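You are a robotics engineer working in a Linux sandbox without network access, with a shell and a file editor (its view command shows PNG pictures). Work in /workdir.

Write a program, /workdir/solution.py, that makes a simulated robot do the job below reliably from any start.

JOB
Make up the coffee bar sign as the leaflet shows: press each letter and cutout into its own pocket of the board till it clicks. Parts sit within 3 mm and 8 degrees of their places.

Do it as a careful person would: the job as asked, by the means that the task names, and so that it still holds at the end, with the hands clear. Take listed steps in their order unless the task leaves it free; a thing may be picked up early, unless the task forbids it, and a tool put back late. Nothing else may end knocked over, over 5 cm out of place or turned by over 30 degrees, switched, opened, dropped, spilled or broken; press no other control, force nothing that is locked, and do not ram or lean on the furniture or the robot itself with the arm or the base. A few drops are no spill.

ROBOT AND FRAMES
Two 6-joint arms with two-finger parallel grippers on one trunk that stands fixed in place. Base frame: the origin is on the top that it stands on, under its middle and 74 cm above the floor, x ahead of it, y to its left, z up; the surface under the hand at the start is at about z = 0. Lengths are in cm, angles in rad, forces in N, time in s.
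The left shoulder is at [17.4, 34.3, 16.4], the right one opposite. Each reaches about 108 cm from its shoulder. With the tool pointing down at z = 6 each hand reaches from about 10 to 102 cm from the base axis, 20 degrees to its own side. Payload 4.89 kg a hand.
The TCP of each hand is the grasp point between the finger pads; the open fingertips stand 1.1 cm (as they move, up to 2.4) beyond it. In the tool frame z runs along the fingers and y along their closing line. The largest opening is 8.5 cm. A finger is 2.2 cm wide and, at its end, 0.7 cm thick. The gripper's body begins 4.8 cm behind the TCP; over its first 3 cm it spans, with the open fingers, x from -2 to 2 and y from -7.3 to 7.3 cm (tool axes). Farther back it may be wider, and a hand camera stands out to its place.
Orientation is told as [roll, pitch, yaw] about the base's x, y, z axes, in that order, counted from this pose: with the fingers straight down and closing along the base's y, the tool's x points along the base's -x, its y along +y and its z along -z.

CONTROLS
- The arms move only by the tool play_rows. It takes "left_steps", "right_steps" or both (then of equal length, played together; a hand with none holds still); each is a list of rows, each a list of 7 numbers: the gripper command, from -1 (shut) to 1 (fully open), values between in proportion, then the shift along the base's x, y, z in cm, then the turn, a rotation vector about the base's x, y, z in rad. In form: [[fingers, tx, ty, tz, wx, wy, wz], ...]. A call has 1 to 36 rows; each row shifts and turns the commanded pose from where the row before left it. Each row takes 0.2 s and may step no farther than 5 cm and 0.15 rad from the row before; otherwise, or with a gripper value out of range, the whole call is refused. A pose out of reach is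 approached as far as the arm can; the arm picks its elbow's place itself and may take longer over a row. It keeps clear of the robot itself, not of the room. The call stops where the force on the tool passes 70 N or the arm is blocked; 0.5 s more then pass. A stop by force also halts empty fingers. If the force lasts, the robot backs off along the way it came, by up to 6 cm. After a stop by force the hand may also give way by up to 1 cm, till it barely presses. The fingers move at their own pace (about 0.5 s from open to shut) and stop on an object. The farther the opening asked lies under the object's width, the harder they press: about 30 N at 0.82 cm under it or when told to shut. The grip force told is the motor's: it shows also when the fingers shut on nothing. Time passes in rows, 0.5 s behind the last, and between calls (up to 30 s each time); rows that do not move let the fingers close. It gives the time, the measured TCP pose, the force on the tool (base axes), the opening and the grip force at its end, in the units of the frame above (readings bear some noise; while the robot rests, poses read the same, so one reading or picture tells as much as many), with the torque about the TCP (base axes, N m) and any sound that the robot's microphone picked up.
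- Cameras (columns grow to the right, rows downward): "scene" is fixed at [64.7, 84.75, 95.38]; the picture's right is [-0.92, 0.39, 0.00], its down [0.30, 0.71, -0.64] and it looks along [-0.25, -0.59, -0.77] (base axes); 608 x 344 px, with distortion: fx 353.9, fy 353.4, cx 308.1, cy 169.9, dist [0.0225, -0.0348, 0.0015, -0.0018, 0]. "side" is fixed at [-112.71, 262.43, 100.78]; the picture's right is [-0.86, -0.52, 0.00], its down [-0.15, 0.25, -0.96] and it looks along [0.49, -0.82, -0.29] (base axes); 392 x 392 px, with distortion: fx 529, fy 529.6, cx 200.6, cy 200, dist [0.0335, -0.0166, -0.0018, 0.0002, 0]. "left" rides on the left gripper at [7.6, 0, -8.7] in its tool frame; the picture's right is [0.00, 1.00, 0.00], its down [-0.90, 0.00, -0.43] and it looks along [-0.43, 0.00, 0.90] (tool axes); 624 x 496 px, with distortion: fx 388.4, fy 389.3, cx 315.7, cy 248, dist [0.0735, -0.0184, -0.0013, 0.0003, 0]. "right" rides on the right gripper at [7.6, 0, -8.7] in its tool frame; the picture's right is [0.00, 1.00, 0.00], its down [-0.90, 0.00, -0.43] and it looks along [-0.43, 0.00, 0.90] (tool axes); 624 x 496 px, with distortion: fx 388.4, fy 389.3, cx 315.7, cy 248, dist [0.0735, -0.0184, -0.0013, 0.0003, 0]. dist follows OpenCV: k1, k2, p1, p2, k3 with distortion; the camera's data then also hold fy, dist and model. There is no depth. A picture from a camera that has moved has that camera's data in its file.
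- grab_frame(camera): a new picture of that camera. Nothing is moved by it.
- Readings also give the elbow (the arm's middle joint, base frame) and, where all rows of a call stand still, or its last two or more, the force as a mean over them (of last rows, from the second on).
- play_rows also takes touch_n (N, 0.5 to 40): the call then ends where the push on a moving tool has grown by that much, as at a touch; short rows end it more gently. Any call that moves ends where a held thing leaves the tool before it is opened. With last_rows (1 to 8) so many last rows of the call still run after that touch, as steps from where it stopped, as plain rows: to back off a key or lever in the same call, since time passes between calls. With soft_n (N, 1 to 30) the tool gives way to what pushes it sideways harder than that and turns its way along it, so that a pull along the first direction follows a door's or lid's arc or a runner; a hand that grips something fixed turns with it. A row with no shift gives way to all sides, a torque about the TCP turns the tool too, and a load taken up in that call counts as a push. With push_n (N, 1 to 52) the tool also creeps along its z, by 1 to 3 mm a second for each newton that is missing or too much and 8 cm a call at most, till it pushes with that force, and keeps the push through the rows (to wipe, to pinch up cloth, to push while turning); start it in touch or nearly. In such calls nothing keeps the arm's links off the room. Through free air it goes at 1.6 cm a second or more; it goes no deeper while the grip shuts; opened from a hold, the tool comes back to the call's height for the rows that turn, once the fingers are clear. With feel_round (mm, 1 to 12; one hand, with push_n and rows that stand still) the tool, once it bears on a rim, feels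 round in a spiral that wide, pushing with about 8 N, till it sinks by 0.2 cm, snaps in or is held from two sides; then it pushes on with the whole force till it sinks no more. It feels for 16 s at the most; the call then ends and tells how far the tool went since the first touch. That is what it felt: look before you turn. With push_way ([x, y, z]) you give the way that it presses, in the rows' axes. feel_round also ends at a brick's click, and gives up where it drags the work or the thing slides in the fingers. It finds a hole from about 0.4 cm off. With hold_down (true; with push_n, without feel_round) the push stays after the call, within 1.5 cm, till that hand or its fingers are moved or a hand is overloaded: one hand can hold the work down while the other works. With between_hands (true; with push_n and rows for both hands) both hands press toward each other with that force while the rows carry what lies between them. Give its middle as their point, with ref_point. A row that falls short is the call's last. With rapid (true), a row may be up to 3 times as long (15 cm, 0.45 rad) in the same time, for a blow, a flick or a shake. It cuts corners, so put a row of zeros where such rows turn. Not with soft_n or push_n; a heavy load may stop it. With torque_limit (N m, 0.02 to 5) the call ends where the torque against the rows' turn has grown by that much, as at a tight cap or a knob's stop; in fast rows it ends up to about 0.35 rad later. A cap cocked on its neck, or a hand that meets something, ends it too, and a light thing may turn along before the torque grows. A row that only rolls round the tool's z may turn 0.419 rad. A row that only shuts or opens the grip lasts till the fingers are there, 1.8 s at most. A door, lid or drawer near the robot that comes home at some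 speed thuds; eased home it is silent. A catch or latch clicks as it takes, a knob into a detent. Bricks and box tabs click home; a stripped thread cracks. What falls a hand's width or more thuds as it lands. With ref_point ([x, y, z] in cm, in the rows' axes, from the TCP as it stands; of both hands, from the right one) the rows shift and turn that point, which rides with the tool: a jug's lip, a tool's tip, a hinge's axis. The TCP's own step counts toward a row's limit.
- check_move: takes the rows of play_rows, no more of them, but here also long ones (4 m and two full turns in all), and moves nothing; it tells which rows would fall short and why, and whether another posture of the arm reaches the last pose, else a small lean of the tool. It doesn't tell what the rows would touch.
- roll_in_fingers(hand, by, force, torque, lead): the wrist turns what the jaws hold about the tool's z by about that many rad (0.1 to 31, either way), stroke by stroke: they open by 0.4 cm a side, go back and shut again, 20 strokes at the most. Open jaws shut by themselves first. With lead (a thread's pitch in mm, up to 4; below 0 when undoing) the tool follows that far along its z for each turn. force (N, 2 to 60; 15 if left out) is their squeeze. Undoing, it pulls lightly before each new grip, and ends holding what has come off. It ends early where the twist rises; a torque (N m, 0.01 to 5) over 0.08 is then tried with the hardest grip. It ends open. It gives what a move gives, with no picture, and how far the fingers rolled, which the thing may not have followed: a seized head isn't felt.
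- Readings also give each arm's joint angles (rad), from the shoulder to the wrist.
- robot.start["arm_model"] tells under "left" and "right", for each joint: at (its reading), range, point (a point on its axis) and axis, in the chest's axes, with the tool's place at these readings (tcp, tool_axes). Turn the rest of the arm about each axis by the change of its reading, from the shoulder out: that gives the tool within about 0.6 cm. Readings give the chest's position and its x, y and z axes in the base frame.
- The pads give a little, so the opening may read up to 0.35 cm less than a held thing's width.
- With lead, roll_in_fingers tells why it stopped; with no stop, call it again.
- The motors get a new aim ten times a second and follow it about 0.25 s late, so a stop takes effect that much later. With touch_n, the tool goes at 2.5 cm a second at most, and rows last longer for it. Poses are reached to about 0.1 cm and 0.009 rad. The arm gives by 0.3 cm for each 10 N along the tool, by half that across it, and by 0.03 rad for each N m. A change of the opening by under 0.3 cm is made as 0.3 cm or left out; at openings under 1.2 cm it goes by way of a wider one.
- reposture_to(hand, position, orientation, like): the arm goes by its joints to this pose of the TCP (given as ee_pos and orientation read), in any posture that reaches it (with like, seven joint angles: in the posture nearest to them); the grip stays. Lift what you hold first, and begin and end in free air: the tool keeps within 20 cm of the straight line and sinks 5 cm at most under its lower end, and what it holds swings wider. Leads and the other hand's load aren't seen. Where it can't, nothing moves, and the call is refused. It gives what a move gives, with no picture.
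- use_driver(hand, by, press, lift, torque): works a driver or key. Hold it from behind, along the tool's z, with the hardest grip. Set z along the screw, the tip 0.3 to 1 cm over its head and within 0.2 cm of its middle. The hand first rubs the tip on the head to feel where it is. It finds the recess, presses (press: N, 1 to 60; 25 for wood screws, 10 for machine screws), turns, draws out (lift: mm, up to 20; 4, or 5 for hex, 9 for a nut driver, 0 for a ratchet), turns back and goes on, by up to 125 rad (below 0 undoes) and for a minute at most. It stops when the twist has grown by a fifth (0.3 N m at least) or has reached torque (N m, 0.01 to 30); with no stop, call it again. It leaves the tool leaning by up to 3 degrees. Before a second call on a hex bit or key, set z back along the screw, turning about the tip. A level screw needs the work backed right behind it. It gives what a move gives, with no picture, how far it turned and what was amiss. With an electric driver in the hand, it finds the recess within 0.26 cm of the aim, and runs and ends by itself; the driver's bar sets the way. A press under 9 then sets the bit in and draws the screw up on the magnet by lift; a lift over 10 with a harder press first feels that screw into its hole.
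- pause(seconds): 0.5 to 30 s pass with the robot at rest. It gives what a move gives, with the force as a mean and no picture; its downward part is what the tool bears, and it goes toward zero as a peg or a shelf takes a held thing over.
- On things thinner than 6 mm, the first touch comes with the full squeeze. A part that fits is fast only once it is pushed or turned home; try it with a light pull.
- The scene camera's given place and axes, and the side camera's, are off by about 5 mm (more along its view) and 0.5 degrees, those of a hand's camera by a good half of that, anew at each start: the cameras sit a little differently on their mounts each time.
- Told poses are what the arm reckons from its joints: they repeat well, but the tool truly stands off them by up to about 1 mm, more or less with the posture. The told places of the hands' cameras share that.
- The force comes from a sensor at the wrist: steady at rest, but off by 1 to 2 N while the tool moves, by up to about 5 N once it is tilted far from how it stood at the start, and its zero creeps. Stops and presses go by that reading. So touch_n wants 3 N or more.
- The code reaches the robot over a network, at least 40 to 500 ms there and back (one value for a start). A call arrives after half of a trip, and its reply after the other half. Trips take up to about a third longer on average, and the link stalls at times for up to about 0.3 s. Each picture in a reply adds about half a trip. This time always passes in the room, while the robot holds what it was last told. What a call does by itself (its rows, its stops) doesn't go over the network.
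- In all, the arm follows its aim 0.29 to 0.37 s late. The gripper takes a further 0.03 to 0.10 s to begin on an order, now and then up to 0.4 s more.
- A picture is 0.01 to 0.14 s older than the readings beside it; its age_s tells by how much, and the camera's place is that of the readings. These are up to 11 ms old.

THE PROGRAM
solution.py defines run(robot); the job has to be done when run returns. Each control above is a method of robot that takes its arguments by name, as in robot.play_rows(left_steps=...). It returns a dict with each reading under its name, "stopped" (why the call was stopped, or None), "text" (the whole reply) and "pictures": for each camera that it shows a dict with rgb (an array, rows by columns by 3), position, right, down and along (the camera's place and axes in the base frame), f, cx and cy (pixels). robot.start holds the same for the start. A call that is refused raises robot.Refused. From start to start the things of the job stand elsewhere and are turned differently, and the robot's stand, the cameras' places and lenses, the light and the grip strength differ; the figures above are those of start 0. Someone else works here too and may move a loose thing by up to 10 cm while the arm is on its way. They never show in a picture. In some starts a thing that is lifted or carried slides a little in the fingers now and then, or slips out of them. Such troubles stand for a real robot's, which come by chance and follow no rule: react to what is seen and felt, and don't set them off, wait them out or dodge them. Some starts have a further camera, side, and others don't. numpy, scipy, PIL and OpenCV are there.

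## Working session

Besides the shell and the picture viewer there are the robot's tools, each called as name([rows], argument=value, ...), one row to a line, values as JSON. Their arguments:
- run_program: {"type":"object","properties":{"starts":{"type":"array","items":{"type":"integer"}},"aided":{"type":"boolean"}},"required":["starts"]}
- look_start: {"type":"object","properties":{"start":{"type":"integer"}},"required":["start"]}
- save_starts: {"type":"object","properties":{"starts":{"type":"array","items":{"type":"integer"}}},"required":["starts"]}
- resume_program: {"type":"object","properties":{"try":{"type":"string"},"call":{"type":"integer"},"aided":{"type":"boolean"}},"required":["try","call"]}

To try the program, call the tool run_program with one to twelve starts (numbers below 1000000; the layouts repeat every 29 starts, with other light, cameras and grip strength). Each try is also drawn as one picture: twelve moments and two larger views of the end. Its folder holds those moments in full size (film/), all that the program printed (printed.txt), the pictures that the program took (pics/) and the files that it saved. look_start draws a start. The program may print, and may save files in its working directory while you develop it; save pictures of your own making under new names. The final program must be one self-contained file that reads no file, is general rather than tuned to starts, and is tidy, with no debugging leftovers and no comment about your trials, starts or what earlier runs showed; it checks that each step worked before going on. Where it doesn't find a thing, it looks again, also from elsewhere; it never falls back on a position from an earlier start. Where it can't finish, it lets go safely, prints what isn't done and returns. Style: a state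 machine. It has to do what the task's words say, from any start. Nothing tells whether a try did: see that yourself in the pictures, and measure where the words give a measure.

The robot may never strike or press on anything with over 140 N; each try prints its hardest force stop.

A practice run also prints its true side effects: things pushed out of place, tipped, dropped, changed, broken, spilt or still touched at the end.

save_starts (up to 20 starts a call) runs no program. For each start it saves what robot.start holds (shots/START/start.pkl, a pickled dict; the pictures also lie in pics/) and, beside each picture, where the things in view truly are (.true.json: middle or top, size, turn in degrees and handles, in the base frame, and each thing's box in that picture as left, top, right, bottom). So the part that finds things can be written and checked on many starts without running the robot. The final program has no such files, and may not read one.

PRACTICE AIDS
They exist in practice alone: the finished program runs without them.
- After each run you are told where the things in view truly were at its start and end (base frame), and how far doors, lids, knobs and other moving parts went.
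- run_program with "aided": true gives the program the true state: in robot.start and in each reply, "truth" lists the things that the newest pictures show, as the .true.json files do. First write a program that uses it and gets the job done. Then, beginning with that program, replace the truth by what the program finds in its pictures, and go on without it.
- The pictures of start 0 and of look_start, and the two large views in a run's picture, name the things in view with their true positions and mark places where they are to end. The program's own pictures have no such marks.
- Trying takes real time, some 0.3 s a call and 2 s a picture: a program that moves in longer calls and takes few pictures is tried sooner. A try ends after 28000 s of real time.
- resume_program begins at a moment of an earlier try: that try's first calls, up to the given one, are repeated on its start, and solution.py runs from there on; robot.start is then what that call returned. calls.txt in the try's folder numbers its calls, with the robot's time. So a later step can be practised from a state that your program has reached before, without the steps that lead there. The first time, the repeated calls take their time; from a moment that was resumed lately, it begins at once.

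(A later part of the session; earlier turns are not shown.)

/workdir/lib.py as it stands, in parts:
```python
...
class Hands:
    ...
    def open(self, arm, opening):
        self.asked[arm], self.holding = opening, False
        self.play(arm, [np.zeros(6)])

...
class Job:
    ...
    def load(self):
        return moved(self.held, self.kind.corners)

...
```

View /workdir/v/s241.png

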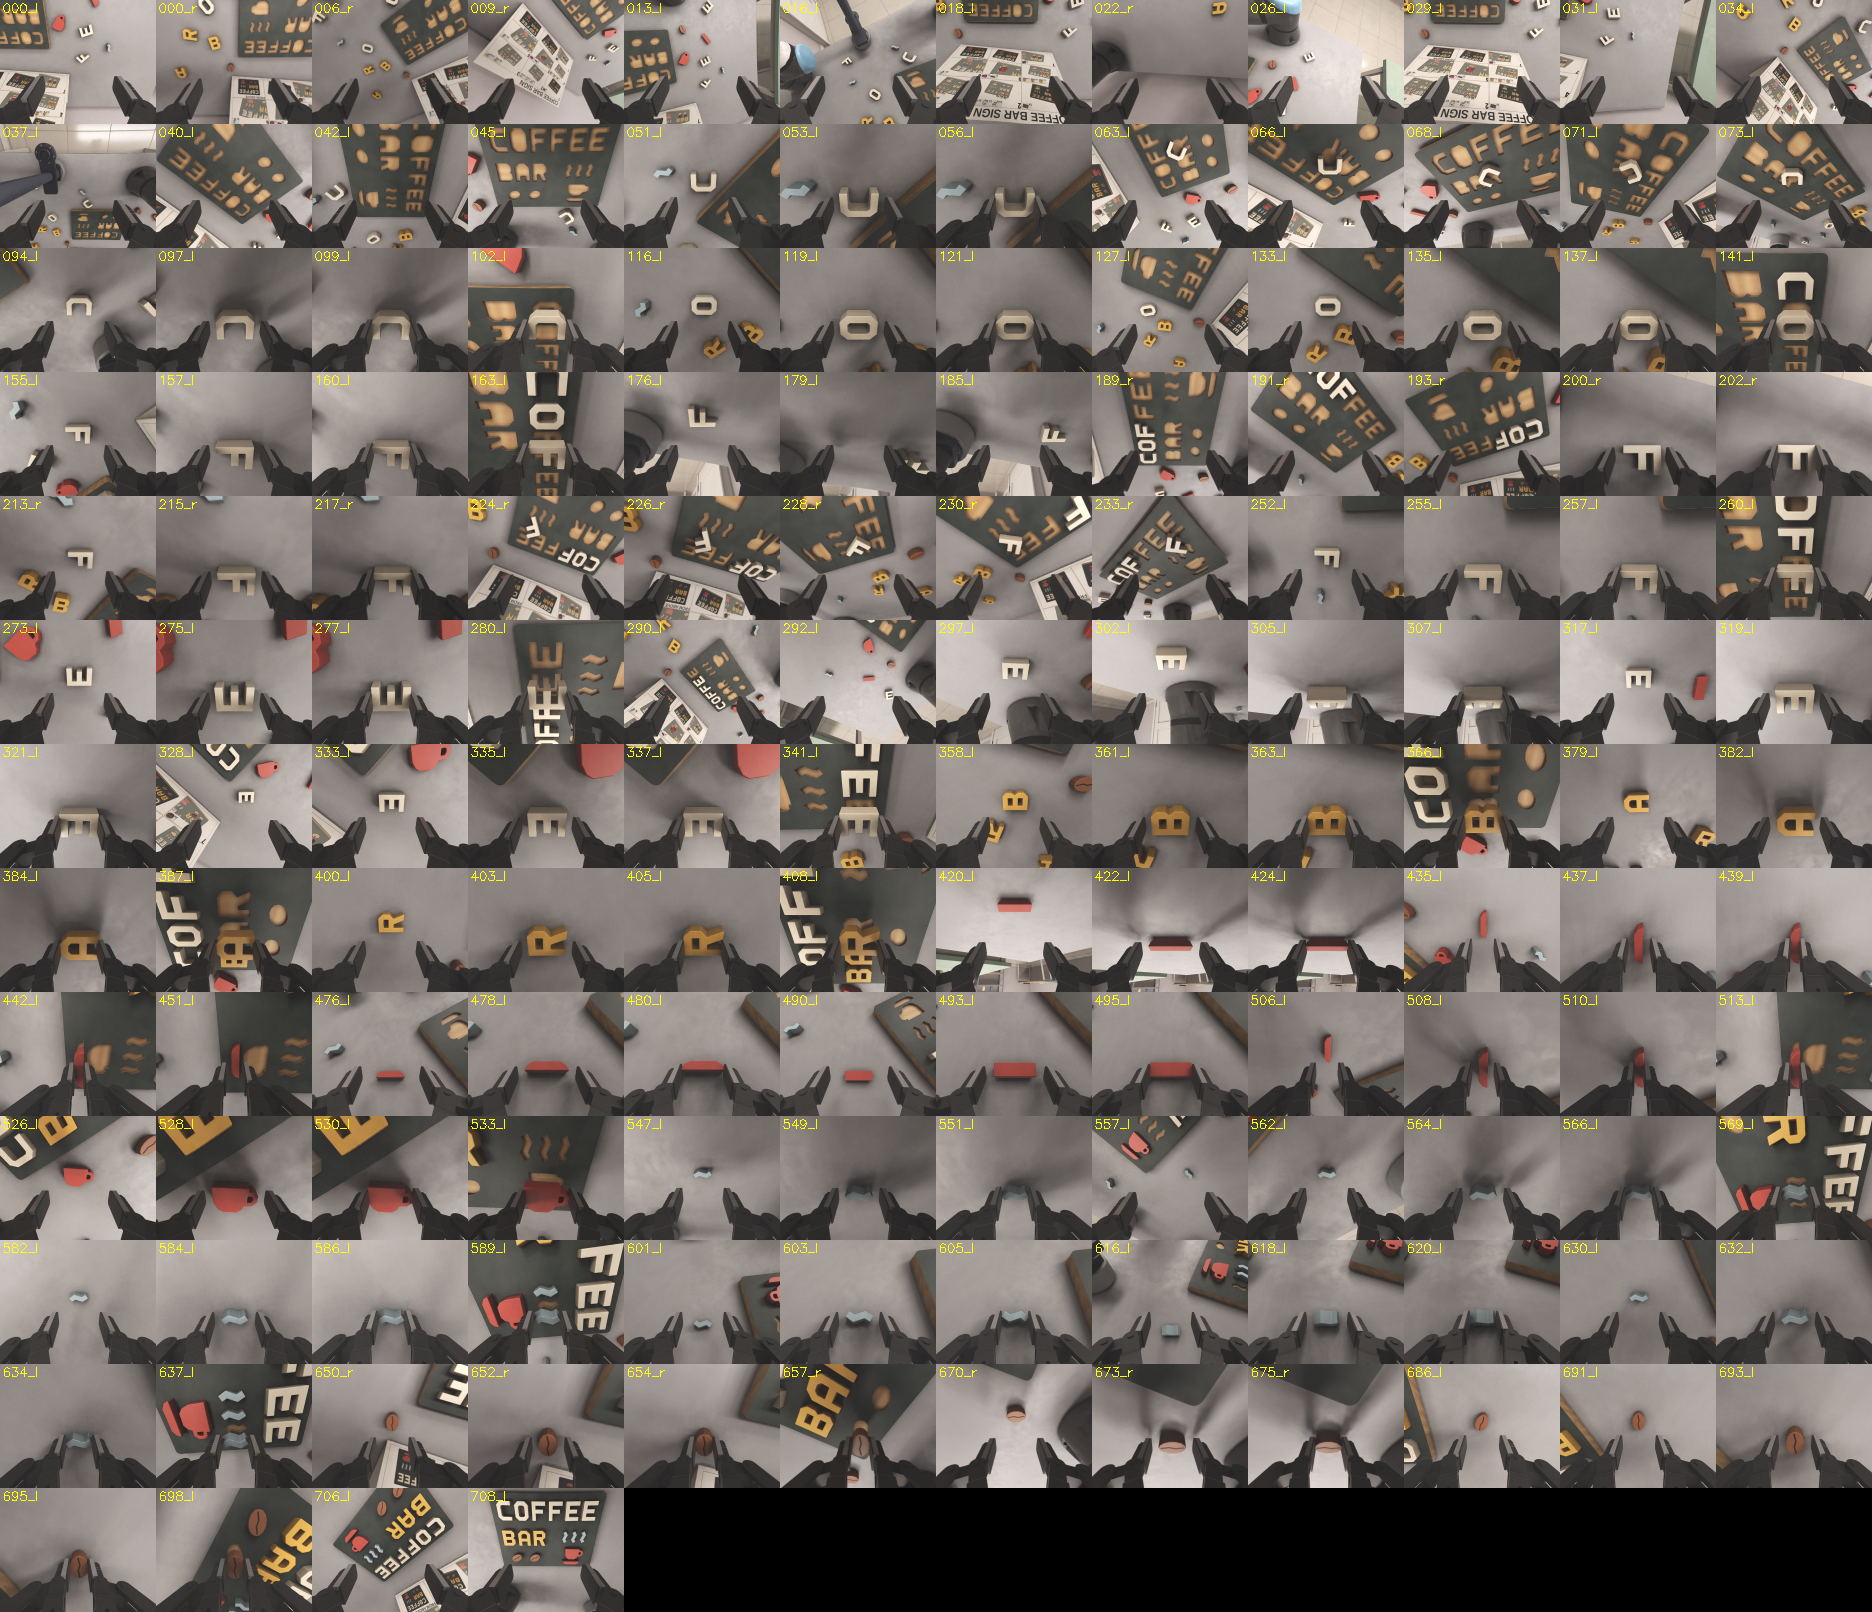

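```bash
cd /workdir && cat runs/039_start241/pics/056_left.json | cut -c1-600; echo; python - <<'EOF'
import glob,json,cv2,numpy as np
rows=[]
for d in sorted(glob.glob('runs/039_start2*')):
    fs=sorted([f for f in glob.glob(d+'/pics/*.png') if 'left' in f or 'right' in f],key=lambda f:int(f.split('/')[-1].split('_')[0]))
    z=[json.load(open(f[:-4]+'.json'))['position'][2] for f in fs]
    n=[int(f.split('/')[-1].split('_')[0]) for f in fs]
    ev=[i for i in range(2,len(fs)-3) if z[i-1]<14.5 and z[i]>19.5 and n[i]-n[i-1]<=9]
    print(d[-3:],[(n[i-1],n[i],round(z[i-1],1),round(z[i],1)) for i in ev])
    if d.endswith('241'): print([(a,round(b)) for a,b in zip(n,z)][14:75])
    for i in ev:
        p=[cv2.resize(cv2.imread(fs[j]),(195,155),interpolation=cv2.INTER_AREA) for j in (i-1,i)]
        im=np.hstack(p+[np.zeros((155,6,3),np.uint8)]); cv2.putText(im,f'{d[-3:]} {n[i-1]}-{n[i]}',(2,14),0,.5,(0,255,255),1); rows.append(im)
while len(rows)%4: rows.append(0*rows[0])
cv2.imwrite('v/drops.png',np.vstack([np.hstack(rows[i:i+4]) for i in range(0,len(rows),4)]))
EOF
```

```text
{"position": [13.98, 21.94, 11.68], "right": [0.795, 0.6066, 0.0043], "down": [0.5463, -0.7189, 0.4298], "along": [0.2639, -0.3393, -0.903], "f": 388.4, "cx": 315.7, "cy": 248.0, "fy": 389.3, "dist": [0.0735, -0.0184, -0.0013, 0.0003, 0], "model": "radial", "age_s": 0.035}

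239 []
240 [(109, 116, 11.7, 30.6), (340, 343, 9.9, 30.5)]
241 [(56, 63, 11.7, 30.5), (121, 127, 11.7, 30.5), (217, 224, 11.7, 30.5), (321, 328, 11.7, 30.5), (551, 557, 11.8, 30.5)]
[(42, 27), (45, 27), (51, 19), (53, 12), (56, 12), (63, 31), (66, 21), (68, 21), (71, 21), (73, 21), (94, 19), (97, 12), (99, 12), (102, 16), (116, 19), (119, 12), (121, 12), (127, 30), (133, 19), (135, 12), (137, 12), (141, 16), (155, 19), (157, 12), (160, 12), (163, 16), (176, 16), (179, 9), (185, 16), (189, 27), (191, 27), (193, 27), (200, 14), (202, 14), (213, 19), (215, 12), (217, 12), (224, 31), (226, 21), (228, 21), (230, 21), (233, 21), (252, 19), (255, 12), (257, 12), (260, 16), (273, 19), (275, 12), (277, 12), (280, 16), (290, 45), (292, 45), (297, 17), (302, 12), (305, 5), (307, 5), (317, 19), (319, 12), (321, 12), (328, 30), (333, 19)]
242 [(342, 349, 5.3, 31.6)]
243 [(270, 279, 12.1, 20.7), (283, 289, 13.8, 30.4)]
244 [(244, 250, 11.5, 30.3)]
245 []
246 []
247 [(320, 329, 13.8, 26.7), (443, 449, 11.8, 30.5)]
248 [(148, 155, 5.4, 30.4), (465, 472, 12.0, 26.6)]
```

View /workdir/v/drops.png

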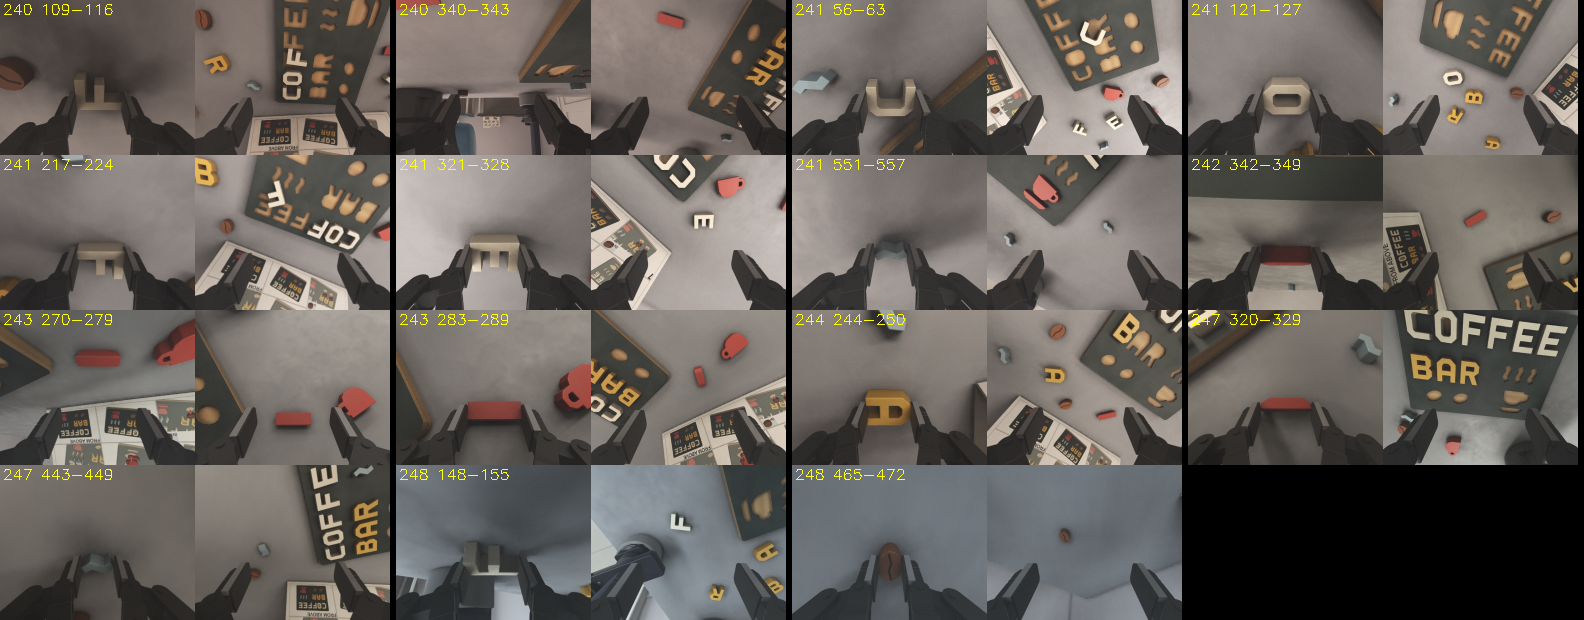

